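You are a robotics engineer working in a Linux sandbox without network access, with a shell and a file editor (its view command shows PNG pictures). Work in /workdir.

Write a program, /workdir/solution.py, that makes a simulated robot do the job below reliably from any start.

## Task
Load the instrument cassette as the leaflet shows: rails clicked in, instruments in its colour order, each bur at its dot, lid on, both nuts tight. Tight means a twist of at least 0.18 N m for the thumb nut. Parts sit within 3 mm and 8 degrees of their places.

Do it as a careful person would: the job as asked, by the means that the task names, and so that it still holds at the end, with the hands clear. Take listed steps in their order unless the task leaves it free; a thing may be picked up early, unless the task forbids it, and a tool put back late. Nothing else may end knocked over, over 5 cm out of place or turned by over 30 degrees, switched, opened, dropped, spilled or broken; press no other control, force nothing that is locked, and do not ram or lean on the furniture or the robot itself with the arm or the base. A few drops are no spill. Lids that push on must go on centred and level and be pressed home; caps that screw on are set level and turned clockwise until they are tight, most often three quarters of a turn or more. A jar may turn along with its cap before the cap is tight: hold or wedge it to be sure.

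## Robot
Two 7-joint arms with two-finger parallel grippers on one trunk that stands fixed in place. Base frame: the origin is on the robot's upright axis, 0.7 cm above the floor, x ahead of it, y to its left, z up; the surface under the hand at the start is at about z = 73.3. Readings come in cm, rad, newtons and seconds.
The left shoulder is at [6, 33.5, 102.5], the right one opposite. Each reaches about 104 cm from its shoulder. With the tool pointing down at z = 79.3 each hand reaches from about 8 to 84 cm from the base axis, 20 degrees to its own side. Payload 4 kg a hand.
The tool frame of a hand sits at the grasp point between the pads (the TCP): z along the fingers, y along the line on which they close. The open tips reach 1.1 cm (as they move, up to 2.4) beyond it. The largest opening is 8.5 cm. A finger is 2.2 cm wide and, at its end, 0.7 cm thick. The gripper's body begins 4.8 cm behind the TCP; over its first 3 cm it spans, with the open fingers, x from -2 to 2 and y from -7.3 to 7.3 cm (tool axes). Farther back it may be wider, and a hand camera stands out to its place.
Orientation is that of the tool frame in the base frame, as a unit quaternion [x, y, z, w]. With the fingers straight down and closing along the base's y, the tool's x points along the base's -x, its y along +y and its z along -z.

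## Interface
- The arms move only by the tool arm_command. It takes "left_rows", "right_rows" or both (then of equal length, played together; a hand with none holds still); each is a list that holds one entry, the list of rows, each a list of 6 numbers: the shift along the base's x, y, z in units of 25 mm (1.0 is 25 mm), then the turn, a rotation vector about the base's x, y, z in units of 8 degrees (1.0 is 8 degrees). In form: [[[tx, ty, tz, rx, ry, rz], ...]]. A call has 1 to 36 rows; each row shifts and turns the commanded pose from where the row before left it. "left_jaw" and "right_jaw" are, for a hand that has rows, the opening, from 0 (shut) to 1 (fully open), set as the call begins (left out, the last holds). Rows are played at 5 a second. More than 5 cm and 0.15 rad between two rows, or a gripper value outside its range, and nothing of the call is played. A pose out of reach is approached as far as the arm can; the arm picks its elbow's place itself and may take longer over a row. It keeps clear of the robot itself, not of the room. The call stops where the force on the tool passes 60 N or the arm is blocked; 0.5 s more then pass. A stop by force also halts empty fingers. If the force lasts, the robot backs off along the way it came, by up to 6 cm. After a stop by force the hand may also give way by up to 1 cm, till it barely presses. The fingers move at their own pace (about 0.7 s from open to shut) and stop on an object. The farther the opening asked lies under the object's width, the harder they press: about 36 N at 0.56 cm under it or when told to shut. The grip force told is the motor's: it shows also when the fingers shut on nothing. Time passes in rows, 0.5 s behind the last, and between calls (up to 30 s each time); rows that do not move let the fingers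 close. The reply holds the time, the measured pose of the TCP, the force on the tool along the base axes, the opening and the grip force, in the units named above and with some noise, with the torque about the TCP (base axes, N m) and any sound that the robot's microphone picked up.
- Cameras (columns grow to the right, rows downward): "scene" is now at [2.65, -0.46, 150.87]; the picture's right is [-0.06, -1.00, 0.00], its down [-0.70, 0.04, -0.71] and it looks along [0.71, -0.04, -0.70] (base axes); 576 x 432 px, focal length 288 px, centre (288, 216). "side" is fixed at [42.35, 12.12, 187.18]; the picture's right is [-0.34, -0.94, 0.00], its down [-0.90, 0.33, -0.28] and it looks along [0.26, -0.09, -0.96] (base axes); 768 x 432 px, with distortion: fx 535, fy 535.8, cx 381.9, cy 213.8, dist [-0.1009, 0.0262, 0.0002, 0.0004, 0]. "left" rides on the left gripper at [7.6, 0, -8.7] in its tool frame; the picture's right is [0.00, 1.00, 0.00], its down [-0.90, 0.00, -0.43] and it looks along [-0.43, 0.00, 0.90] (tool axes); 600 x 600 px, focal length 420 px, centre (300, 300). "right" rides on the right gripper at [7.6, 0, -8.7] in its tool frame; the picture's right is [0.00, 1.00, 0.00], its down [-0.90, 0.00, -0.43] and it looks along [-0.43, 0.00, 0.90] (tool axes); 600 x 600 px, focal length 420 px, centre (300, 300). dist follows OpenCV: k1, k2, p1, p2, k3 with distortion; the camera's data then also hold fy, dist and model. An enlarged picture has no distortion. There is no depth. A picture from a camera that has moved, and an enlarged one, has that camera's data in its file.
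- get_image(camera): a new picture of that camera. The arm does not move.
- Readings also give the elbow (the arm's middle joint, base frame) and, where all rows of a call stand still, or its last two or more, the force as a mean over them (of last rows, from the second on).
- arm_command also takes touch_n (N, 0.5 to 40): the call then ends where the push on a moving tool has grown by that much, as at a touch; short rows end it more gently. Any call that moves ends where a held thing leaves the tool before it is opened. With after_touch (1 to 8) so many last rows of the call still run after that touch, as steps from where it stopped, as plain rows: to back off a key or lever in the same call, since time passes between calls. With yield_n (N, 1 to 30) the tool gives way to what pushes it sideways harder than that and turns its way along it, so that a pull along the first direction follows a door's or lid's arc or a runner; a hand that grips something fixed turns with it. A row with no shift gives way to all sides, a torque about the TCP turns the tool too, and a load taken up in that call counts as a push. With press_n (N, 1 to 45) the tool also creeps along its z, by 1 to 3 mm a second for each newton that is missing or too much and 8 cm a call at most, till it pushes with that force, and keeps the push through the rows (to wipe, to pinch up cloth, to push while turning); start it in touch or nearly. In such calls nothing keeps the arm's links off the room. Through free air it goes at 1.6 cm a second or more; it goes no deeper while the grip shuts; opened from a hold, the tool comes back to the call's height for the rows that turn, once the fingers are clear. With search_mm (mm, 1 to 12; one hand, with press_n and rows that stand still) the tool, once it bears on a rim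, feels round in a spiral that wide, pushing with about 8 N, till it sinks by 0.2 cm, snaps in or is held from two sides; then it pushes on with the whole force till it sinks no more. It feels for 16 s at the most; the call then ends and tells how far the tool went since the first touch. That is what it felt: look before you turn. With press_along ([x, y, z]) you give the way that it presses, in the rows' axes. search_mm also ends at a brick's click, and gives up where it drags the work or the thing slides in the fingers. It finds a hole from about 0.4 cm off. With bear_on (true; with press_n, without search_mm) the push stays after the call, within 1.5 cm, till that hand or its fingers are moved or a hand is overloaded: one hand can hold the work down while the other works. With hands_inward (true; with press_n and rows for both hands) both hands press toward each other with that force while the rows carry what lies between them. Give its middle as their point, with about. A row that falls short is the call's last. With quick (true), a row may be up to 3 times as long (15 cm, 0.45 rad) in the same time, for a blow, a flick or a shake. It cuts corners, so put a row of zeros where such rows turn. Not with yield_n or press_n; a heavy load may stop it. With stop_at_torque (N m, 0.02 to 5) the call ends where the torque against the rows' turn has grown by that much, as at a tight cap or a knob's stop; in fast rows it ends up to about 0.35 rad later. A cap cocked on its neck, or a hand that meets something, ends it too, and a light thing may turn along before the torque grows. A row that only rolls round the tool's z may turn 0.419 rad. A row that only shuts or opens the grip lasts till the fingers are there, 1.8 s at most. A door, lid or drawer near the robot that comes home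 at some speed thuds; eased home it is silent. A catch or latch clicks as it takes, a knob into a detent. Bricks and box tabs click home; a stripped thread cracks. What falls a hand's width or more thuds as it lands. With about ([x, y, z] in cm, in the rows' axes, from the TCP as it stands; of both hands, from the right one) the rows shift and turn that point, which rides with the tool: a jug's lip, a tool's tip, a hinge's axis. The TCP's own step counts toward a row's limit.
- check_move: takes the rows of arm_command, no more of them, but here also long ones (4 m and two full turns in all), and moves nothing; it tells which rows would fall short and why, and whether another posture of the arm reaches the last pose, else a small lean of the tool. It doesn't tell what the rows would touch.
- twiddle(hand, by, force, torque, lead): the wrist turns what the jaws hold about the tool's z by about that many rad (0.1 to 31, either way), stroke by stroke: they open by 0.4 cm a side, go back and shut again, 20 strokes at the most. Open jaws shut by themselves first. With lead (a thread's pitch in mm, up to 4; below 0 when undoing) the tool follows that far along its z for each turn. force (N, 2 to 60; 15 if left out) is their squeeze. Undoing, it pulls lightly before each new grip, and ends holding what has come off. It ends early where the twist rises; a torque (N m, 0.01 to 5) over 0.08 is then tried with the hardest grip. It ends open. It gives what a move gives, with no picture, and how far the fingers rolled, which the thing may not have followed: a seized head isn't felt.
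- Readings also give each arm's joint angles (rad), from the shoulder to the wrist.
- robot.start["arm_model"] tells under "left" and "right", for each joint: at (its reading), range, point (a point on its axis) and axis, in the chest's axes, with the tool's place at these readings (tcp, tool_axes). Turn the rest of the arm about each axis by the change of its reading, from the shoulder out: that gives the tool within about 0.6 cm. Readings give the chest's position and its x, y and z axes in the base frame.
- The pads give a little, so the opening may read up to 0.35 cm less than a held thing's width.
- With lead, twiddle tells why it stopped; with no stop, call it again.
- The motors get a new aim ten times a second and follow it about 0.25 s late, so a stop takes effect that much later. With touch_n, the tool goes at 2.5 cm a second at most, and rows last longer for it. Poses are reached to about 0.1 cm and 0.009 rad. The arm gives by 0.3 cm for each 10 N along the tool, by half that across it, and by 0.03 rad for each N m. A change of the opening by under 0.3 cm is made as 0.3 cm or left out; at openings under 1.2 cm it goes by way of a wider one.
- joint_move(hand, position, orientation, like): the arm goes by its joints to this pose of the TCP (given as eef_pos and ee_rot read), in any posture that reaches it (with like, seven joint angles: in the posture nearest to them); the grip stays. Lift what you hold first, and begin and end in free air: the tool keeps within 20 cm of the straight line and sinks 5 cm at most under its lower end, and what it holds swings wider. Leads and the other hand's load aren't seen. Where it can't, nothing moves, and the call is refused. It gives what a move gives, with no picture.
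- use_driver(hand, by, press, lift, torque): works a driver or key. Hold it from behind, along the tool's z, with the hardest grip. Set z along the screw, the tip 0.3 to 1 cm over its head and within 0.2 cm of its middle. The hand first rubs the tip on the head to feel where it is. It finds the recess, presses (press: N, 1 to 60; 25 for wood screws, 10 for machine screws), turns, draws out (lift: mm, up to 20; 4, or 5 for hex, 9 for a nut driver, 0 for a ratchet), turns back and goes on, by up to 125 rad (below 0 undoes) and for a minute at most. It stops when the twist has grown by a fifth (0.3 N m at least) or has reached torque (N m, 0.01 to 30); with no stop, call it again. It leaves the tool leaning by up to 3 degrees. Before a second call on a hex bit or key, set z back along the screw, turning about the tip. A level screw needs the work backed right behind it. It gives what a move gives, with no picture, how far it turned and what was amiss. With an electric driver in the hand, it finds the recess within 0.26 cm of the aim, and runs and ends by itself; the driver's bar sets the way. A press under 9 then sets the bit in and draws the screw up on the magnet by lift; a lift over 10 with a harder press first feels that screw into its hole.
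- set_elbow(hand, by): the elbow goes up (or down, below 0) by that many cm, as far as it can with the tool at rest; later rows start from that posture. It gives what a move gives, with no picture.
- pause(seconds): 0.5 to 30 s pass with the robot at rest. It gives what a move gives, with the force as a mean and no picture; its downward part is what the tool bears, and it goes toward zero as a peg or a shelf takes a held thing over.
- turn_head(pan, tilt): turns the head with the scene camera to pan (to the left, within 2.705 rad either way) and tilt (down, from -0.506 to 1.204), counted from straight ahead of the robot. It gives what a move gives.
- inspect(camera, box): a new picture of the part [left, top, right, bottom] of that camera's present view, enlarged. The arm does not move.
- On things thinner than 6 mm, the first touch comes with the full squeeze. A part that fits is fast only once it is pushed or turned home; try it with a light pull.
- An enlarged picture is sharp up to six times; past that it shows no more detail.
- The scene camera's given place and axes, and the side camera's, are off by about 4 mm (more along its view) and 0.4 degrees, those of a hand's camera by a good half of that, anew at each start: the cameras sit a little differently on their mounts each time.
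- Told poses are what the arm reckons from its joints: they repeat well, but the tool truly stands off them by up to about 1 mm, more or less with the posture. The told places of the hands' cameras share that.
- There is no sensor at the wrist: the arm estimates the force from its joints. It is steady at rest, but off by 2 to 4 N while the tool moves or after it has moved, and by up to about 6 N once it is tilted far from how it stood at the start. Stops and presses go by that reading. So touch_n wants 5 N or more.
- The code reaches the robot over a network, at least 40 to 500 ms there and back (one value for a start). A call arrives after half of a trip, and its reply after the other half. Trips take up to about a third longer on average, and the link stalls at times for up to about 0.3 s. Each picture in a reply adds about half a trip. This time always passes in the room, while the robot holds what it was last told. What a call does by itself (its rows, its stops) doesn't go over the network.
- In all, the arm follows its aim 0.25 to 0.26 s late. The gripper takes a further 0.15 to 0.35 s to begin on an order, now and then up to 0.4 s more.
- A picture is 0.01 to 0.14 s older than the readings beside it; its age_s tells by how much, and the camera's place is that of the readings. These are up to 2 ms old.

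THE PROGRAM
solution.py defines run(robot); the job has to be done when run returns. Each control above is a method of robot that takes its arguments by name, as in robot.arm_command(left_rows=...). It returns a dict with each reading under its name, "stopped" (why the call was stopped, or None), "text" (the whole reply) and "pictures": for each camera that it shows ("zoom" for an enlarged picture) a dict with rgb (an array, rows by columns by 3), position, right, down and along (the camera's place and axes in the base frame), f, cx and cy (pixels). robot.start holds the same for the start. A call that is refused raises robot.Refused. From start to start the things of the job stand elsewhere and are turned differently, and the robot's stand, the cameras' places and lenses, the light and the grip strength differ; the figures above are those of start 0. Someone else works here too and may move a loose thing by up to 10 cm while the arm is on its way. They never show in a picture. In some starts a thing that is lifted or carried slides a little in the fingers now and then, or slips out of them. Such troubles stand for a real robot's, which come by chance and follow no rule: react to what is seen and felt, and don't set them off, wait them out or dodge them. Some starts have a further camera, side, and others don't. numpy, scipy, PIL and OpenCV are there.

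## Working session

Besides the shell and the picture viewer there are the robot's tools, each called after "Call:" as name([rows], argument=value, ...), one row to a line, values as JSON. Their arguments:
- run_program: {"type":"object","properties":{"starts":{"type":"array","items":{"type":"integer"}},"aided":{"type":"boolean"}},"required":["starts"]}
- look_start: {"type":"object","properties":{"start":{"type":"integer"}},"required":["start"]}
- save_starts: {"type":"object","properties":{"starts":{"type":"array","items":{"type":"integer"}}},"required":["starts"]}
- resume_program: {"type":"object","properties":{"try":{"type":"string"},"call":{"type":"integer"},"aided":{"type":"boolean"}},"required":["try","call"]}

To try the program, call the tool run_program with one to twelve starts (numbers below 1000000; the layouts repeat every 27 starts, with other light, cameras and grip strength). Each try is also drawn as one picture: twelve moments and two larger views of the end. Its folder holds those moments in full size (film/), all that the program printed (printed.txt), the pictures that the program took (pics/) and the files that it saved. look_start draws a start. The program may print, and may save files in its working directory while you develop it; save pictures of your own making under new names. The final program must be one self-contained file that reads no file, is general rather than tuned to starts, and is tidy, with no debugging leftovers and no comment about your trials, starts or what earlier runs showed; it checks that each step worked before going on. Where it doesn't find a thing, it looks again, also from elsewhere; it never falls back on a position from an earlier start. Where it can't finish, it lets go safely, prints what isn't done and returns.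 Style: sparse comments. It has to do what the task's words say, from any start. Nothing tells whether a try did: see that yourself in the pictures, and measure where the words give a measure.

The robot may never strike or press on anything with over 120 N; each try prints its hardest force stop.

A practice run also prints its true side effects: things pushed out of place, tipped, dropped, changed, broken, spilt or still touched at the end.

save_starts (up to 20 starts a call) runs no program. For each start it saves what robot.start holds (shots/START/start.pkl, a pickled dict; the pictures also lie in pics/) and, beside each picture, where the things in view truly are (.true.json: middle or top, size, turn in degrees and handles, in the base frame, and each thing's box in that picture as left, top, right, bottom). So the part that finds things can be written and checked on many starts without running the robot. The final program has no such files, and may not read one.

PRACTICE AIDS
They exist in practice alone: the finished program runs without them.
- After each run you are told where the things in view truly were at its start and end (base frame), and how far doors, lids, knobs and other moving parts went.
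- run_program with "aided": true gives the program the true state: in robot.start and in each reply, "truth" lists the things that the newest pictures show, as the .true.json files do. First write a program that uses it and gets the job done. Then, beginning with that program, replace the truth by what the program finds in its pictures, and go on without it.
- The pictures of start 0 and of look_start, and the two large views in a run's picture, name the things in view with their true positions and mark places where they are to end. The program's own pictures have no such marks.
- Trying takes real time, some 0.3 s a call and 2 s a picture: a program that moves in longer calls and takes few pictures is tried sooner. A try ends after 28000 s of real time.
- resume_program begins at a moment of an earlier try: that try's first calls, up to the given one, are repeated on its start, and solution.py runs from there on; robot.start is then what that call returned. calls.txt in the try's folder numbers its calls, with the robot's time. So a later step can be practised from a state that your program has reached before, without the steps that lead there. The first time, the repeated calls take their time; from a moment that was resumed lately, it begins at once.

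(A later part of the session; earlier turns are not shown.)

```bash
cd /workdir && cat src/f_cell.py
```

```text
# ---------------------------------------------------------------- the workplace: finding things

ROUGH_TABLE = 73.3
PRINTED_HUES = {'red': 2, 'orange': 25, 'yellow': 48, 'green': 120, 'purple': 262}
DOT_TINTS = {'grey': (.93, .94, .98), 'gold': (1.09, .91, .47), 'white': (1.27, 1.25, 1.26),
             'brown': (.74, .52, .46), 'pink': (1.2, .84, .99), 'black': (.4, .4, .41)}


class Cell:
    """What is known of the table and the things on it, and how it is found out."""

    def __init__(self, robot):
        self.robot, self.readings = robot, dict(robot.start)
        self.arms = [Arm(self, 'left'), Arm(self, 'right')]
        self.head = Camera(self, 'scene')
        self.table = ROUGH_TABLE
        self.surveyed = False
        self.fast = False                         # the part in work was heard to click in, or felt to be tight
        self.last_goal = None                     # the arm that travelled last, and where to
        self.cassette, self.leaflet = Thing('cassette', CASSETTE), Thing('leaflet', LEAFLET)
        self.boards = [Thing('plain board', PLAIN_BOARD), Thing('tool board', TOOL_BOARD)]
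        self.rails = [Rail('right rail', -RAIL_Y), Rail('left rail', RAIL_Y)]
        self.block, self.lid = Block(), Lid()
        self.instruments = [Instrument(colour) for colour in PRINTED_HUES]
        self.burs = [Bur(colour) for colour in BURS]
        self.nuts = [Nut('left nut', STUD_Y), Nut('right nut', -STUD_Y)]

    @property
    def parts(self):
        return [*self.rails, self.block, *self.instruments, *self.burs, self.lid, *self.nuts]

    @property
    def travel_height(self):
        return self.table + 8

    def call(self, control, **arguments):
        reply = getattr(self.robot, control)(**arguments)
        self.readings.update(reply)
        for sound in re.findall('snap|click|pop', str(reply.get('heard'))):
            self.fast = sound != 'pop'
        return reply

    def obstacles(self, *but):
        but += tuple(arm.held for arm in self.arms)
        return [(thing.shape, thing.pose) for thing in [self.cassette, self.leaflet, *self.boards, *self.parts]
                if thing.pose is not None and thing not in but]

    def tall_things(self):
        return [] if self.leaflet.pose is None else [(LEAFLET, self.leaflet.pose)]

    def nearest_arm(self, point):
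        return min(self.arms, key=lambda arm: norm(point - arm.shoulder))

    def best_stance(self, arm, poses, costs, points, obstacles, others=None):
        """The cheapest tool pose that shows the arm the points and keeps it off these postures of the other."""
        joints, strain = arm.posture(poses)
        costs = costs + strain + .4 * abs(joints - arm.joints).max(1)
        if others is not None:
            costs += (np.maximum(0, ELBOW_ROOM + 10 - arm.room(joints, others)) / 3) ** 2
        hand = gripper(arm.opening)
        costs[hand.lowest(poses) < self.travel_height - 1] = np.inf
        best, least = None, np.inf
        for i in np.argsort(costs)[:400]:
            if costs[i] >= least:
                break
            camera = poses[i] @ CAMERA
            local = apply(inv(camera), points)
            hidden = (abs(local[:, :2]) > .68 * local[:, 2:]).any(1)
            for shape, pose in [(hand, poses[i]), *obstacles]:
                hidden |= shape.hides(pose, camera[:3, 3], points)
            if costs[i] + 6 * hidden.mean() < least and arm.clearance(poses[i:i + 1], obstacles)[0] > 3:
                best, least = poses[i], costs[i] + 6 * hidden.mean()
        if best is None:
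            raise Setback('there is no place to look from')
        return best

    @staticmethod
    def stances(target, distances, elevations):
        """Tool poses whose cameras have the target in the part of the picture that the fingers leave free."""
        distance, elevation, azimuth, roll = every(distances, elevations, ALL_ROUND, ALL_ROUND[::2])
        cameras = (shift(*target) @ turn('z', azimuth) @ turn('y', 90 - elevation) @ DOWN @ shift(0, 0, -distance)
                   @ turn('z', roll) @ turn('x', -12))
        return cameras @ inv(CAMERA), abs(distance / distances[0] - 1) * 3 + abs(elevation - elevations[0]) / 20

    def go_over(self, arm, target, distance, points=None):
        poses, costs = self.stances(target, (distance, 1.2 * distance), (90, 80, 70, 60, 50))
        points = [target] if points is None else points
        arm.travel(self.best_stance(arm, poses, costs, points, self.tall_things()), FULL_OPENING)

    def survey(self):
        for arm in self.arms:
            arm.travel(arm.home)
        overview = self.find_boards()
        self.cassette.pose = shift(*np.mean([board.pose[:3, 3] for board in self.boards], axis=0))
        for arm, board in zip(self.arms, self.boards):
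            self.cassette.pose = self.find_cassette(arm, self.cassette.pose)
            self.calibrate(arm)
            if self.leaflet.pose is None:
                self.find_leaflet(overview)
            self.survey_board(board)
        self.read_leaflet()
        self.surveyed = True
        return True

    def find_boards(self):
        pan, tilt = self.readings['head pan, tilt']
        for aside in (0, .35, -.35):
            if aside:
                self.call('turn_head', pan=pan + aside, tilt=tilt)
            plane = self.head.look().footprint(self.table + 1)[0]
            view = self.head.look(plane[:3, 3] + (5, 0, 0), 140)
            scale, reach = 5, 70
            wood = np.uint8(likeness(view.flatten(plane, reach, scale), 'wood') > .5)
            wood = cv2.morphologyEx(cv2.medianBlur(wood, 5), cv2.MORPH_CLOSE, np.ones((3 * scale,) * 2))
            squares = [plane @ shift(x / scale - reach, y / scale - reach, -1) @ turn('z', (45 - angle) % 90 - 45)
                       for (y, x), sides, angle in map(cv2.minAreaRect, cv2.findContours(
                           wood, cv2.RETR_EXTERNAL, cv2.CHAIN_APPROX_SIMPLE)[0])
                       if 20 * scale < min(sides) and max(sides) < 33 * scale]
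            if len(squares) >= 2:
                squares = sorted(squares, key=lambda pose: apart(pose, plane)[0])[:2]
                for board, pose in zip(self.boards, sorted(squares, key=lambda pose: -pose[1, 3])):
                    board.pose = pose
                return view
        raise Setback('the boards with the parts are not in sight')

    def find_cassette(self, arm, near):
        for x, y in ((0, 0), (-10, 0), (0, -10), (0, 10), (8, 0)):
            place = shift(x, y, 0) @ near
            self.go_over(arm, place[:3, 3], 30, apply(place, box(11, 11, 0)))
            view = arm.camera.look()
            for reach, height in itertools.product((13, 20), (FLOOR, RIM + LID_TOP)[:1 + self.surveyed]):
                pose = fit_grid(view, place, height, reach=reach)
                if pose is not None and abs(pose[2, 3] - self.table) < (.6 if self.surveyed else 3):
                    return pose
        raise Setback('the cassette is not in sight')

    def calibrate(self, arm):
        """Corrects the camera's mount, so that it shows the fingers where they are and the cassette level."""
        tool, camera = arm.tool, arm.camera
        views = [camera.look(apply(tool, [(0, 4.5 * side, .2)])[0], 5.5) for side in (1, -1)]
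        for view in views:
            view.blockers = []
        seen, share = best_of(fit(pads(arm.opening), tool @ shift(0, 0, z), views, (.25, .25, .3, 0, 0, 0))
                              for z in np.linspace(-1, 1, 7))
        if share < .7:
            raise Setback(f'the {arm.name} camera does not show its fingers')
        tip = apply(tool, [UP])[0]
        level = frame(Rotation.from_rotvec(np.cross(self.cassette.pose[:3, 2], UP)), tip) @ shift(*-tip)
        change = level @ tool @ inv(seen)
        camera.correction = camera.correction @ inv(views[0].pose) @ change @ views[0].pose
        self.cassette.pose = levelled(change @ self.cassette.pose)
        self.table = self.cassette.pose[2, 3]

    def find_leaflet(self, view):
        foot = shift(*self.cassette.pose[:3, 3] + (24, 0, .3))
        starts = foot @ shift(0, np.arange(-5, 11, 5), 0) @ turn('y', 30)
        self.leaflet.pose = best_of(fit(LEAFLET, start, [view], (4, 5, .1, 0, 1.5, 6), foot) for start in starts)[0]

    def read_leaflet(self):
        """Gives each instrument its notch, from the colour bars in the leaflet's fourth picture."""
        panel, scale = self.leaflet.pose @ shift(0, 13.5, 13.5) @ turn('y', 90), 16
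        for arm in (*self.arms, None):
            flat = self.head.look(panel[:3, 3], 30).flatten(panel, 8, scale)
            hue, saturation, _ = cv2.split(cv2.cvtColor(flat / np.float32(np.percentile(flat, 80, (0, 1))), cv2.COLOR_RGB2HSV))
            bars = [ndimage.gaussian_filter(np.float32((abs((hue - PRINTED_HUES[part.colour] + 180) % 360 - 180) < 10)
                                                       & (saturation > .25)), (.3 * scale, 1.5 * scale))
                    for part in self.instruments]
            places = np.array([np.unravel_index(bar.argmax(), bar.shape) for bar in bars]) / scale
            order = np.argsort(places[:, 0])
            if min(bar.max() for bar in bars) > .08 and (abs(np.diff(places[order], axis=0) - (.65, 0)) < (.4, 1.5)).all():
                self.instruments = [self.instruments[i] for i in order]
                for notch, part in zip(range(2, -3, -1), self.instruments):
                    part.seat = shift(RAIL_X + notch * NOTCH_PITCH, 0, FLOOR + 1.15) @ turn('z', 90)
                return
            if arm:
                arm.travel(arm.home)
        raise Setback('the leaflet cannot be read')

    def read_dots(self):
        """Gives each bur its hole, from the dots on the block."""
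        block, arm = self.block, self.nearest_arm(self.boards[1].centre)
        dots, beside = (np.transpose(every(BLOCK_HOLES, y, 1.5)) for y in (.75, -.7))
        for distance in (24, 30, 38):
            self.go_over(arm, block.centre, distance, apply(raised(block.pose, .2), dots))
            view = arm.camera.look(block.centre, 17)
            pose = fit(BLOCK, block.pose, [view], (.2, .2, .2, .5, .5, .5))[0]
            tints = np.array([view.tint(dot, .2).ravel() / view.tint(blue, .2).ravel()[2]
                              for dot, blue in zip(apply(pose, dots), apply(pose, beside))])
            misses = ((np.array([DOT_TINTS[part.colour] for part in self.burs])[:, None] - tints) ** 2).sum(2)
            burs, holes = linear_sum_assignment(misses)
            if np.sort(misses[burs, holes])[-2] < .12:
                for part, hole in zip(self.burs, holes):
                    part.seat = block.seat @ shift(BLOCK_HOLES[hole], 0, .3)
                return
        raise Setback('the dots on the block cannot be told apart')

    def survey_board(self, board):
        """Measures the board, and looks on and around it for the parts whose places are not known."""
        arm = self.arms[self.boards.index(board)]
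        board.pose[2, 3] = self.table
        self.go_over(arm, board.centre, 38, apply(board.pose, box(16, 16, 0)))
        view = arm.camera.look()
        board.pose = best_of(fit(board.shape, board.pose, [view], (off, off, .05, 0, 0, 2 * off))
                             for off in (.5, 1, 1, 4, 4))[0]
        for part in self.parts:
            if part.pose is None and part not in self.burs:
                pose = self.guess(part, [view], board.centre)[0]
                if pose is not None and apart(pose, board.pose)[0] < 30:
                    part.pose = pose
        if board.shape is TOOL_BOARD:
            views = [arm.camera.look(place, 24) for place in apply(board.pose, [(10, 8, 1), (10, -8, 1)])]
            board.pose = fit(TOOL_BOARD, board.pose, views, (.15, .15, .02, 0, 0, .4))[0]
            for part in self.burs:
                if part.pose is None:
                    part.pose = best_of(self.guess(part, [view], board.centre) for view in views)[0]

    def starts(self, part, view):
        """Rough poses at which the view may show the part, each with its spread, its axes and what hides it."""
        shape = part.shape
        if part.pose is not None and part.seat is not None and self.offset(part, part.pose)[0] < 1:
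            yield raised(self.seat_of(part), .4), (.2, .2, .4, *[10 / shape.radius] * 3), None, self.obstacles(part)
        if isinstance(part, Bur):
            spots = spot_burs(view.without(self.obstacles(*self.boards, *self.burs)), shape, self.table + 1.1)
            if view.shows(apply(self.cassette.pose, lathe((RIM, 0), (RIM, 6)))).any():
                spots += spot_burs(view.without(self.tall_things()), shape, self.table + RIM)
            for hole in self.boards[1].pose @ RACK_HOLES:
                if self.has_colour(part, hole, view):
                    yield hole, (.2, .2, .1, 1, 1, 0), None, [(TOOL_BOARD, self.boards[1].pose)]
        else:
            twins = [other for other in self.parts if other is not part and other.shape is shape and other.pose is not None]
            spots = [spot for spot in spot_patches(view, shape, self.table + shape.centres[0, 2] + 1)
                     if all(norm(twin.centre[:2] - spot[:2, 3]) > 2 for twin in twins)]
        for spot, lying in itertools.product(spots, part.lies):
            yield spot @ lying @ shift(*-(shape.centres[0] if shape is NUT else shape.middle)), part.spread, spot, ()

    @staticmethod
    def has_colour(part, pose, view):
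        head = apply(pose, part.shape.centres[:1])
        if not view.shows(head)[0]:
            return False
        tint = view.tint(head[0], .4)
        shade = 'black' if tint.max() < .45 else 'grey' if tint.max() < .93 else 'white'
        return likeness(tint, part.colour).item() > .4 and part.colour not in {'black', 'grey', 'white'} - {shade}

    def guess(self, part, views, near):
        """The part's pose from one view or two, or None, and how good a find it is."""
        view, best, most = views[0], None, 0
        if part is self.lid:
            for spot in spot_patches(view, LID, self.table + 5):
                start = raised(spot, -4.6) @ turn('z', -90 if spot[1, 0] > 0 else 90)
                pose = fit_grid(view, start, LID_TOP)
                if pose is not None and apart(pose, start)[0] < 3:
                    return pose, 1
            return best, most
        for start, *hints in [*self.starts(part, view)] * len(views):
            pose, share = fit(part.shape, start, views, *hints)
            merit = share - .003 * norm(apply(start, [part.shape.middle]) - near)
            if share > part.least_share and merit > most and (part not in self.burs or self.has_colour(part, pose, view)):
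                best, most = part.tidy(pose), merit
        return best, most

    def examine(self, part):
        """Measures the part, about where it is believed to be, from two places of a camera."""
        arm, size = self.nearest_arm(part.centre), 2 * part.shape.radius + 4
        corners = apply(part.pose, part.shape.points[::5])
        self.go_over(arm, part.centre, max(22, 1.1 * size), corners)
        view = arm.camera.look(part.centre, size)
        pose = self.guess(part, [view], part.centre)[0]
        if pose is None:
            part.pose = self.guess(part, [arm.camera.look(part.centre, size + 20)], part.centre)[0]
            return False
        part.pose = pose
        if part is not self.lid:
            angle, length = every(ALL_ROUND, (11, 8))
            steps = turn('z', heading(pose[:3, part.long_axis]) + angle)[:, :3, 0] * length[:, None]
            costs = abs(np.cos(np.radians(angle))) * 1.5 - length / 5
            arm.travel(self.best_stance(arm, shift(*steps.T) @ arm.aim, costs, apply(raised(pose, .3), part.shape.points[::5]),
                                        self.obstacles(part)))
            part.pose = self.guess(part, [view, arm.camera.look(part.centre, size)], part.centre)[0]
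            if part.pose is None:
                return False
        self.settle(part, view.eye)
        return True

    def settle(self, part, eye):
        """Moves the part along the line of sight onto the table or a board, if it nearly lies on one."""
        points, ray = apply(part.pose, part.shape.points), eye - part.centre
        ground = np.full(len(points), self.table)
        for board in self.boards:
            *outline, half_height = board.shape.halves[0]
            ground += 2 * half_height * (abs(apply(inv(board.pose), points)[:, :2]) + .3 < outline).all(1)
        sunk = (ground - points[:, 2]).max()
        if -.3 < sunk < .5:
            part.pose = shift(*sunk * ray / ray[2]) @ part.pose

    def locate(self, part):
        board = self.boards[part in (self.block, *self.instruments, *self.burs)]
        near = board.centre if part.pose is None else part.centre
        for _ in range(3):
            if part.pose is not None and self.examine(part):
                return
        part.pose = None
        if norm(near - board.centre) < 22:
            self.survey_board(board)
        if part.pose is None or not self.examine(part):
            self.search(part, near)

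    def search(self, part, near):
        middle = np.mean([board.centre for board in self.boards], axis=0)
        places = middle + np.transpose(every((-22, -4, 14), np.arange(-50, 51, 20), 0))
        for place in [near, *sorted(places, key=lambda place: norm(place - near))]:
            arm = self.nearest_arm(place)
            self.go_over(arm, place, 32, place + box(10, 10, 0))
            part.pose = self.guess(part, [arm.camera.look(place, 26 + 2 * part.shape.radius)], place)[0]
            if part.pose is not None and self.examine(part):
                return
        raise Setback(f'the {part.name} is not in sight')

    def base_of(self, part):
        """The thing against which the part's place is measured."""
        return self.block if part in self.burs else self.lid if part in self.nuts else self.cassette

    def seat_of(self, part):
        """The part's final pose; of equal ones, the nearest."""
        seats = self.cassette.pose @ part.seat @ part.symmetries
        return seats[apart(seats, part.pose)[1].argmin()]

    def offset(self, part, pose):
        """How far from its seat that pose is: sideways, upward at its highest end, and in angle."""
        error = inv(self.seat_of(part)) @ pose
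        ends = apply(error, part.shape.points) - part.shape.points
        angle = np.degrees(np.arccos(min(1, error[2, 2]))) if isinstance(part, Round) else apart(error, np.eye(4))[1]
        return norm(apply(error, [part.shape.middle])[0, :2]), ends[:, 2].max(), angle

    def move_work(self, pose):
        """The cassette is now at that pose, with all that is in it."""
        motion = levelled(pose) @ inv(self.cassette.pose)
        for thing in [self.cassette, *(part for part in self.parts if part.seated)]:
            thing.pose = motion @ thing.pose

    def follow_cassette(self):
        if self.surveyed:
            self.move_work(self.find_cassette(self.nearest_arm(self.cassette.centre), self.cassette.pose))

    def register(self, arm, base):
        """The motion that takes the base from where the arm's camera shows it to where it is believed to be."""
        if base is self.block:
            held = [body for arm in self.arms for body in arm.obstacles()[1:]]
            seen, share = fit(BLOCK, base.pose, [arm.camera.look(base.centre, 18)], (.2, .2, .15, .3, .3, .5),
                              blockers=self.obstacles(base) + held)
            seen = seen if share > .55 else None
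        else:
            seen = fit_grid(arm.camera.look(base.centre, 25), base.pose, LID_TOP if base is self.lid else FLOOR)
        if seen is not None and np.greater(apart(seen, base.pose), (.7, 3)).any():
            raise Setback('the cassette has moved')
        return None if seen is None else base.pose @ inv(seen)

    def post_watcher(self, holder, tools, part, pose):
        """Sets the other hand's camera on the part, as the holder will have it at the last of these tool poses."""
        watcher = holder.other
        points = apply(pose, np.transpose(every(0, 0, (.1, .6, 1.2, 1.8))) if isinstance(part, Round) else part.shape.points)
        target = points.mean(0)
        poses, costs = self.stances(target, (30, 38), (45, 35, 55))
        poses, costs = np.concatenate([[watcher.aim], poses]), np.r_[-.5, costs]
        rays = (poses @ CAMERA)[:, :3, 3] - target
        costs += 4 * (1 - norm(np.cross(unit(rays), unit((tools[-1] @ CAMERA)[:3, 3] - target)), axis=1))
        costs[(norm(rays, axis=1) > 44) | (abs(unit(rays)[:, 2] - .68) > .2)] = np.inf
        stance = self.best_stance(watcher, poses, costs, points, [*self.obstacles(part), (gripper(2), tools[-1])],
                                  np.linspace(*holder.posture(tools)[0], 5))
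        if (stance != watcher.aim).any():
            watcher.travel(stance, FULL_OPENING)
```

```bash
cd /workdir && cat src/d_arm.py src/e_parts.py
```

```text
# ---------------------------------------------------------------- the arms

UPPER_ARM, FOREARM, HAND_LENGTH = 42.08, 31.43, 30.95
NEAREST, FARTHEST = 30, 72.8
CAMERA = shift(7.6, 0, -8.7) @ turn('y', -25.5) @ turn('z', 90)
ELBOW_ROOM = 13                                   # least distance between the two arms' centre lines
TRUNK_ROOM = 18                                   # how far elbow and wrist should stay from the robot's axis
STIFFNESS, TOUCH_LIMIT = 13, 40                   # N per cm pushed down, and the most N that a call can wait for
SCATTER = np.array([.05, .05, .05, .3, .3, .3])   # how far a move ends off its aim by mere chance
STILL = [0.] * 6


class Camera:
    def __init__(self, cell, name, arm=None):
        self.cell, self.name, self.arm = cell, name, arm
        self.white = self.whole = None
        self.correction = np.eye(4)

    def look(self, target=None, size=None):
        """A view of everything, or an enlarged one of so many cm around the target."""
        if target is None:
            picture = self.cell.call('get_image', camera=self.name)['pictures'][self.name]
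        else:
            whole = copy.copy(self.whole or self.look())
            if self.arm:
                whole.pose = self.arm.tool @ CAMERA
            full = np.array(whole.rgb.shape[1::-1])
            half = full / 2 * np.clip(size * whole.scale(target) / full[0], 1 / 6, .99)
            centre = np.clip(whole.project([target])[0], half, full - half)
            picture = self.cell.call('inspect', camera=self.name,
                                     box=np.r_[centre - half, centre + half].tolist())['pictures']['zoom']
        if self.white is None:
            self.white = table_colour(picture)
        view = View(picture, self.white, [arm.obstacles()[0] for arm in self.cell.arms])
        view.pose = view.pose @ self.correction
        if target is None:
            self.whole = view
        return view


class Arm:
    """Kinematics and motion of one arm."""

    def __init__(self, cell, name):
        self.cell, self.name = cell, name
        self.side = 1 if name == 'left' else -1
        self.signs = np.array([-1, 1, 1, 1, 1, 1, 1] if name == 'left' else [1, 1, -1, 1, -1, 1, -1])
        self.shoulder = np.array([6, 33 * self.side, 0]) + cell.readings['chest position']
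        self.home = shift(*self.shoulder + (32, 15 * self.side, -2)) @ turn('z', 25 * self.side) @ DOWN
        self.aim = self.tool
        self.held = self.grip = None
        self.shunned = []                         # goals with which the part in work has come to no good end
        self.camera = Camera(cell, name, self)

    def reading(self, key):
        return np.array(self.cell.readings[f'{self.name}_{key}'])

    @property
    def tool(self):
        return frame(Rotation.from_quat(self.reading('ee_rot')), self.reading('eef_pos'))

    @property
    def joints(self):
        return self.reading('joint angles') * self.signs

    @property
    def opening(self):
        return float(self.reading('gripper_width'))

    @property
    def other(self):
        return next(arm for arm in self.cell.arms if arm is not self)

    def bodies(self):
        """The shapes that move with the tool, and their poses in its frame."""
        return [(gripper(self.opening), np.eye(4))] + ([(self.held.shape, self.grip)] if self.held else [])

    def wrist(self, poses):
        return poses[..., :3, 3] - HAND_LENGTH * poses[..., :3, 2] - self.shoulder

    def links(self, joints):
        pose = shift(*self.shoulder)
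        for axis, angle, length in zip('zyzyzyz', np.degrees(joints).T, (0, UPPER_ARM, 0, FOREARM, 0, HAND_LENGTH, 0)):
            pose = pose @ turn(axis, angle) @ shift(0, 0, length)
            yield pose

    def forward(self, joints):
        return [*self.links(joints)][-1] @ turn('z', 180)

    def skeleton(self, joints):
        """Points along the arm's centre line."""
        ends = np.stack([link[..., :3, 3] for link in self.links(joints)], -2)[..., ::2, None, :]
        points = ends[..., :-1, :, :] + np.diff(ends, axis=-3) * np.linspace(.125, 1, 8)[:, None]
        return points.reshape(*joints.shape[:-1], -1, 3)

    def room(self, joints, others):
        """How near each of these postures comes to the other arm in any of its."""
        return cKDTree(self.other.skeleton(others).reshape(-1, 3)).query(self.skeleton(joints))[0].min(-1)

    def posture(self, poses):
        """The easiest joint angles for each pose and their strain, infinite when out of reach."""
        swivel, flip = every(np.linspace(-.9, .9, 7), (1, -1))
        wrist = self.wrist(poses)[:, None]
        reach = norm(wrist, axis=-1)
        span, along = np.clip(reach, NEAREST, FARTHEST), unit(wrist)
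        bend = np.arccos((span ** 2 - UPPER_ARM ** 2 - FOREARM ** 2) / (2 * UPPER_ARM * FOREARM))
        rise = np.arccos((span ** 2 + UPPER_ARM ** 2 - FOREARM ** 2) / (2 * span * UPPER_ARM))[..., None]
        above = unit(UP - along[..., 2:] * along)
        elbow = along * np.cos(rise) + np.sin(rise) * (
            np.cos(swivel)[:, None] * above + np.sin(swivel)[:, None] * np.cross(along, above))
        q = np.zeros(elbow.shape[:2] + (7,))
        q[..., 0], q[..., 1], q[..., 3] = np.arctan2(elbow[..., 1], elbow[..., 0]), np.arccos(elbow[..., 2]), bend

        def pair(i):
            return (turn('z', np.degrees(q[..., i])) @ turn('y', np.degrees(q[..., i + 1])))[..., :3, :3]

        upper = pair(0)
        forearm = ((along * span[..., None] - UPPER_ARM * elbow)[..., None, :] @ upper)[..., 0, :]
        q[..., 2] = np.arctan2(forearm[..., 1], forearm[..., 0])
        rest = (upper @ pair(2)).swapaxes(-1, -2) @ (poses[:, None, :3, :3] * (-1, -1, 1))
        q[..., 4] = np.arctan2(flip * rest[..., 1, 2], flip * rest[..., 0, 2])
        q[..., 5] = flip * np.arccos(np.clip(rest[..., 2, 2], -1, 1))
        q[..., 6] = np.arctan2(flip * rest[..., 2, 1], -flip * rest[..., 2, 0])
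        excess = np.maximum(0, abs(q) - (2.5, 1.9, 2.5, 2.2, 2.4, 1.65, 2.5))
        strain = swivel ** 2 + .2 * q[..., 2] ** 2 + .15 * q[..., 4] ** 2 + 25 * (excess ** 2).sum(-1)
        strain += 20 * np.maximum(0, .35 - q[..., 1]) ** 2 + .1 * np.maximum(0, reach - 70) ** 2
        for joint in (wrist, UPPER_ARM * elbow):
            strain += (np.maximum(0, TRUNK_ROOM - norm((self.shoulder + joint)[..., :2], axis=-1)) / 6) ** 2
        best = np.arange(len(q)), strain.argmin(1)
        strain = np.where((abs(reach - span)[:, 0] < .01) & (strain[best] < 3), strain[best], np.inf)
        for pose in self.shunned:
            distance, angle = apart(poses, pose)
            strain += 2 * np.exp(-(distance / 10) ** 2 - (angle / 25) ** 2)
        return q[best], strain

    def clearance(self, poses, obstacles, bodies=None):
        gaps = np.full(len(poses), np.inf)
        for (shape, offset), obstacle in itertools.product(bodies or self.bodies(), obstacles):
            gaps = np.minimum(gaps, shape.gap(poses @ offset, *obstacle))
        return gaps

    def aloft(self, poses):
        """The poses lifted to where hand and load pass over everything on the table."""
        lowest = np.min([shape.lowest(poses @ offset) for shape, offset in self.bodies()], axis=0)
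        poses = raised(poses, np.maximum(0, self.cell.travel_height - lowest))
        wrist = self.wrist(poses)
        level = np.sqrt(np.maximum(np.clip(norm(wrist, axis=1), NEAREST, FARTHEST + .4) ** 2 - wrist[:, 2] ** 2, 1))
        poses[:, :2, 3] += unit(wrist[:, :2]) * level[:, None] - wrist[:, :2]
        return poses

    def route(self, goal):
        """A path that is nearly straight in the joints and bends toward home where it must."""
        last, home = self.posture(np.array([goal, self.home]))[0]
        t = np.linspace(0, 1, 40)[:, None]
        for detour in (0, .3, .6, 1):
            joints = (1 - t) * self.joints + t * last
            joints += detour * 4 * t * (1 - t) * (home - joints)
            path = self.forward(joints)
            for end, wanted, weight in ((0, self.aim, 1 - t), (-1, goal, t)):
                error = Rotation.from_matrix(wanted[:3, :3] @ path[end, :3, :3].T).as_rotvec()
                path[:, :3, :3] = Rotation.from_rotvec(weight * error).as_matrix() @ path[:, :3, :3]
                path[:, :3, 3] += weight * (wanted[:3, 3] - path[end, :3, 3])
            path = self.aloft(path)
            gaps = self.clearance(path, self.cell.tall_things() + self.other.obstacles())
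            if gaps.min() >= min(2, gaps[0], gaps[-1]) - .3:
                break
        return np.array([*path, goal]), joints

    def obstacles(self):
        return [(shape, self.tool @ offset) for shape, offset in self.bodies()]

    def rows(self, path, pace):
        path = np.array([self.aim, *path])
        lengths, angles = apart(path[1:], path[:-1])
        clock = np.r_[0, np.cumsum(np.maximum(lengths / pace, angles / min(8, 2 + 4 * pace)) + 1e-6)]
        ticks = np.linspace(0, clock[-1], int(clock[-1]) + 2)
        turns = Slerp(clock, Rotation.from_matrix(path[:, :3, :3]))(ticks)
        places = np.transpose([np.interp(ticks, clock, path[:, i, 3]) for i in range(3)])
        return np.c_[np.diff(places, axis=0) / 2.5, (turns[1:] * turns[:-1].inv()).as_rotvec(degrees=True) / 8].tolist()

    def command(self, rows, **options):
        """Plays the rows and tells whether a touch ended them."""
        for first in range(0, len(rows), 36):
            reply = self.cell.call('arm_command', **{f'{self.name}_rows': [rows[first:first + 36]]}, **options)
            if reply['stopped'] or 'out of reach' in reply['text']:
                self.aim = self.tool
                if 'as much as was asked' in (reply['stopped'] or ''):
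                    return True
                raise Setback(reply['stopped'] or f'the {self.name} arm does not reach there')
        return False

    def push(self, *path, pace=.2, **options):
        """Aims along the path; the arm gives where it meets something."""
        rows, self.aim = self.rows(path, pace), path[-1]
        return self.command(rows + [STILL] * int(min(3, 1 + pace)), **options)

    def move(self, *path, pace=1.5, **options):
        """Goes through free air. What it misses by is made up for in the next move."""
        self.push(*path, pace=pace, **options)
        miss = inv(self.aim) @ self.tool
        miss = np.r_[miss[:3, 3], Rotation.from_matrix(miss[:3, :3]).as_rotvec(degrees=True)]
        self.aim = self.aim @ nudge(miss - np.clip(miss / 2, -SCATTER, SCATTER))
        if norm(miss[:3]) > 1.5 or norm(miss[3:]) > 5:
            raise Setback(f'the {self.name} arm was held up')

    def press(self, force):
        """Pushes down till the force is reached, and eases off."""
        start = self.aim
        if force > TOUCH_LIMIT:
            self.push(raised(start, (TOUCH_LIMIT - force) / STIFFNESS))
        if not self.push(raised(start, -1.4 * force / STIFFNESS), pace=.25, touch_n=min(force, TOUCH_LIMIT)):
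            self.push(start, pace=.8)

    def twiddle(self, radians):
        """Turns a nut clockwise along its thread; tells whether it came to a stop."""
        reply = self.cell.call('twiddle', hand=self.name, by=radians, lead=THREAD_PITCH, torque=1.4 * TIGHT, force=25)
        self.aim = self.tool
        return bool(reply['stopped'])

    def travel(self, goal, opening=None):
        path, joints = self.route(goal)
        self.cell.last_goal = self, goal
        if goal is not self.home and (self.clearance(path[10:], self.other.obstacles()).min() < 2
                                      or self.room(joints, self.other.joints).min() < ELBOW_ROOM):
            self.other.travel(self.other.home)
            path = self.route(goal)[0]
        self.move(*path, pace=3 if self.held else 4.5, **self.jaw(opening))

    def jaw(self, opening):
        return {} if opening is None else {f'{self.name}_jaw': float(np.clip(opening / FULL_OPENING, 0, 1))}

    def set_opening(self, opening):
        self.command([STILL] * (3 + int(abs(opening - self.opening) / 2.5)), **self.jaw(opening))

    def rise(self):
        self.move(raised(self.aim, 1), self.aloft(raised(self.aim, 2)[None])[0])


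# ---------------------------------------------------------------- how each part is held and seated

GRASP = np.dtype([('pose', float, (4, 4)), ('width', float), ('opening', float), ('give', float), ('cost', float)])
ALL_ROUND = np.arange(0, 360, 15)


def grasps(pinches, width, opening, give, cost):
    """Grasps in a part's frame. A pinch lies between the fingertips; give is how much higher it may be taken."""
    table = np.zeros(len(pinches), GRASP)
    table['pose'] = pinches @ shift(0, 0, -fingertip(width))
    table['width'], table['opening'], table['give'], table['cost'] = width, opening, give, cost
    return table


def from_above(width, opening, floor, give, places=(0,), yaws=(0, 180), leans=(0, 10, 20, 30, 40), cost=0):
    """Grasps of an upright part that reach down to that height on it."""
    x, yaw, lean = every(places, yaws, np.union1d(leans, np.negative(leans)))
    height = floor + 1.1 * abs(np.sin(np.radians(lean)))
    return grasps(shift(x, 0, height) @ turn('z', yaw) @ turn('y', lean) @ DOWN, width, opening, give,
                  cost + abs(x) / 3 + (lean / 25) ** 2)


def from_aside(radius, height, opening, give, slants=(0, 20, 28, 36, 44), slide=.62, cost=0):
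    """Grasps of a round part lying down. Slanted ones take it with the pads' lower corners."""
    roll, way, slant = every(ALL_ROUND, (1, -1), np.union1d(slants, np.negative(slants)))
    slide = slide * way * np.sign(slant)
    depth = (radius - (1.1 - abs(slide)) * abs(np.sin(np.radians(slant)))) / np.cos(np.radians(slant))
    pinches = shift(0, 0, height) @ turn('z', roll) @ turn('y', way * (90 - slant)) @ DOWN @ shift(slide, 0, depth)
    return grasps(pinches, 2 * radius, opening, give, cost + (slant / 50) ** 2)


class Thing:
    def __init__(self, name, shape, pose=None):
        self.name, self.shape, self.pose = name, shape, pose

    @property
    def centre(self):
        return apply(self.pose, [self.shape.middle])[0]


class Part(Thing):
    """Something to be loaded. Its seat is its final pose in the cassette's frame."""

    long_axis = 0                                 # which of its own axes that is
    lies = np.eye(4)[None]                        # the ways in which it may be found lying
    rests = np.eye(4)[None]                       # the ways in which it may be put down, best first
    symmetries = np.eye(4)[None]
    spread = (.3, .3, .6, 12, 4, 2)               # how far a first guess of its pose may be off
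    least_share = .6                              # the share of its outline that a picture must show
    entry = .4                                    # how far over its seat it is still free
    let_go = 0                                    # how far over its seat the fingers may have to leave it
    leeway = .2                                   # how far over its seat it may seem to be when it is home
    slack = .3                                    # and how far aside of it
    dip = .1                                      # how much deeper than their grasp the fingers aim
    force = 40                                    # the push, in N, that takes it home
    locks = False                                 # whether it must be heard or felt to be fast
    press_at = (0,)                               # where along its length it is pushed
    rolls = False                                 # whether a fingertip can roll it out of a corner
    snug = False                                  # its grasps are made to just fit inside the cassette's rim

    def __init__(self, name, shape, seat=None):
        super().__init__(name, shape)
        self.seat, self.seated = seat, False
        self.dead_ends = []                       # places at which no grasp would do

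    def tidy(self, pose):
        """Of the poses that look the same, the one that the grasps are written for."""
        return pose


class Rail(Part):
    lies = turn('x', np.arange(-135, 181, 45))
    rests = turn('x', [0, 90, -90])
    symmetries = turn('z', [0, 180])
    force, locks, press_at = 47, True, (-3.4, 3.4)

    def __init__(self, name, y):
        super().__init__(name, RAIL, shift(RAIL_X, y, FLOOR))
        x, side, yaw = every((0, -NOTCH_PITCH, NOTCH_PITCH), (1, -1), (1, -1))
        in_notches = (shift(x, -.6 * side, 1.8) @ turn('x', 45 * side) @ turn('z', 90 * yaw) @ DOWN
                      @ shift(-.4 * side * yaw, 0, .8))
        flat = from_above(1.8, 2.8, -.45, .4, places=(0, -3, 3), cost=1)
        self.grasps = np.concatenate([from_above(1.2, 2.2, .7, .2, places=(0, -1.1, 1.1, -3.4, 3.4)),
                                      grasps(in_notches, 3.45, 3.78, .15, 1 + abs(x) / 2), flat, flat])
        rolls = np.repeat(shift(0, 0, .9) @ self.rests[1:], len(flat), axis=0)
        self.grasps['pose'][-len(rolls):] = rolls @ self.grasps['pose'][-len(rolls):]


class Block(Part):
    lies = turn('z', [0, 180] * 4) @ turn('x', np.repeat([0, 90, 180, 270], 2))
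    entry, snug, press_at = .5, True, (-3.5, 3.5)

    def __init__(self):
        super().__init__('bur block', BLOCK, shift(BLOCK_X, BLOCK_Y, FLOOR) @ turn('z', 90))
        self.grasps = from_above(2.2, 3.2, .75, .2, places=(0, -2, 2, -4, 4))


class Instrument(Part):
    spread = (.3, .3, .6, 0, 3, 2)
    entry, slack, force, snug, rolls = 1.1, .23, 25, True, True

    def __init__(self, colour):
        super().__init__(f'{colour} instrument', instrument(colour))
        self.colour = colour
        self.grasps = np.concatenate([from_above(1, opening, -.4, .15, places=(0, -1.5, 1.5), cost=cost)
                                      for opening, cost in ((2, 0), (1.5, 1))])

    def tidy(self, pose):
        along = pose[:3, 0] * (1 if pose[1, 0] > 0 else -1)
        return shift(*pose[:3, 3]) @ turn('z', heading(along)) @ turn('y', -np.degrees(np.arcsin(along[2])))


class Round(Part):
    long_axis, rolls = 2, True
    symmetries = turn('z', ALL_ROUND)

    def tidy(self, pose):
        tilt = np.degrees(np.arccos(np.clip(pose[2, 2], -1, 1)))
        return shift(*pose[:3, 3]) @ turn('z', heading(pose[:3, 2])) @ turn('y', tilt)


class Bur(Round):
    lies, rests = turn('y', [83, 92, 103]), turn('y', [90])
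    spread, least_share = (.15, .15, .7, 0, 5, 5), .74
    entry, let_go, dip, force = 1.2, .4, .22, 15

    def __init__(self, colour):
        super().__init__(f'{colour} bur', BURS[colour])
        self.colour = colour
        head, radius = self.shape.pieces[0][1], self.shape.halves[0, 0]
        widest = head[head[:, 0] > radius - .065, 2].mean()
        roll, way, slide = every(ALL_ROUND, (90, -90), (0, -.5, .5))
        by_its_ends = shift(0, 0, 1.77) @ turn('z', roll) @ turn('x', way) @ shift(slide, 0, .4)
        by_its_shank = np.concatenate([from_aside(.15, height, 1.25, .06, (0, 8, 20), cost=2) for height in (.5, 1.2)])
        pad_ends = apply(by_its_shank['pose'], box(1.1, 0, fingertip(.3) - np.array([0, .7])))[..., 2].max(1)
        self.grasps = np.concatenate([
            from_above(2 * radius, 2 * radius + 1, 2, .3, yaws=ALL_ROUND),
            from_aside(radius, widest, 2 * radius + 1, .3),
            from_aside(radius, widest, 2 * radius + .4, .3, cost=1),
            *(from_aside(radius, widest + off, 2 * radius + .4, .3, (0,), cost=1.5) for off in (-.8, .8)),
            by_its_shank[pad_ends < 1.8],
            grasps(by_its_ends, 3.5, 4.3, .3, 3 + abs(slide))])


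class Lid(Part):
    entry, leeway, slack, force = STUD_TOP - RIM, .4, .5, 15

    def __init__(self):
        super().__init__('lid', LID, shift(0, 0, RIM))
        self.grasps = np.concatenate([from_above(1.4, 3, LID_TOP + .3, 0, yaws=(90, 270)),
                                      from_above(5, 6.4, LID_TOP + .3, 0, cost=.5)])


class Nut(Round):
    lies = turn('y', [0, 77, -77, 180])
    rests = turn('y', [0, 90])
    spread = (.4, .4, 1, 3, 3, 5)
    entry, let_go, locks = 1.6, .4, True

    def __init__(self, name, y):
        super().__init__(name, NUT, shift(0, y, RIM + .3))
        self.grasps = np.concatenate([from_above(2.5, 3.6, 3, 0, yaws=ALL_ROUND, leans=(0,)),
                                      from_aside(1.25, 3.4, 3.6, .8, slide=0, cost=1)])
```

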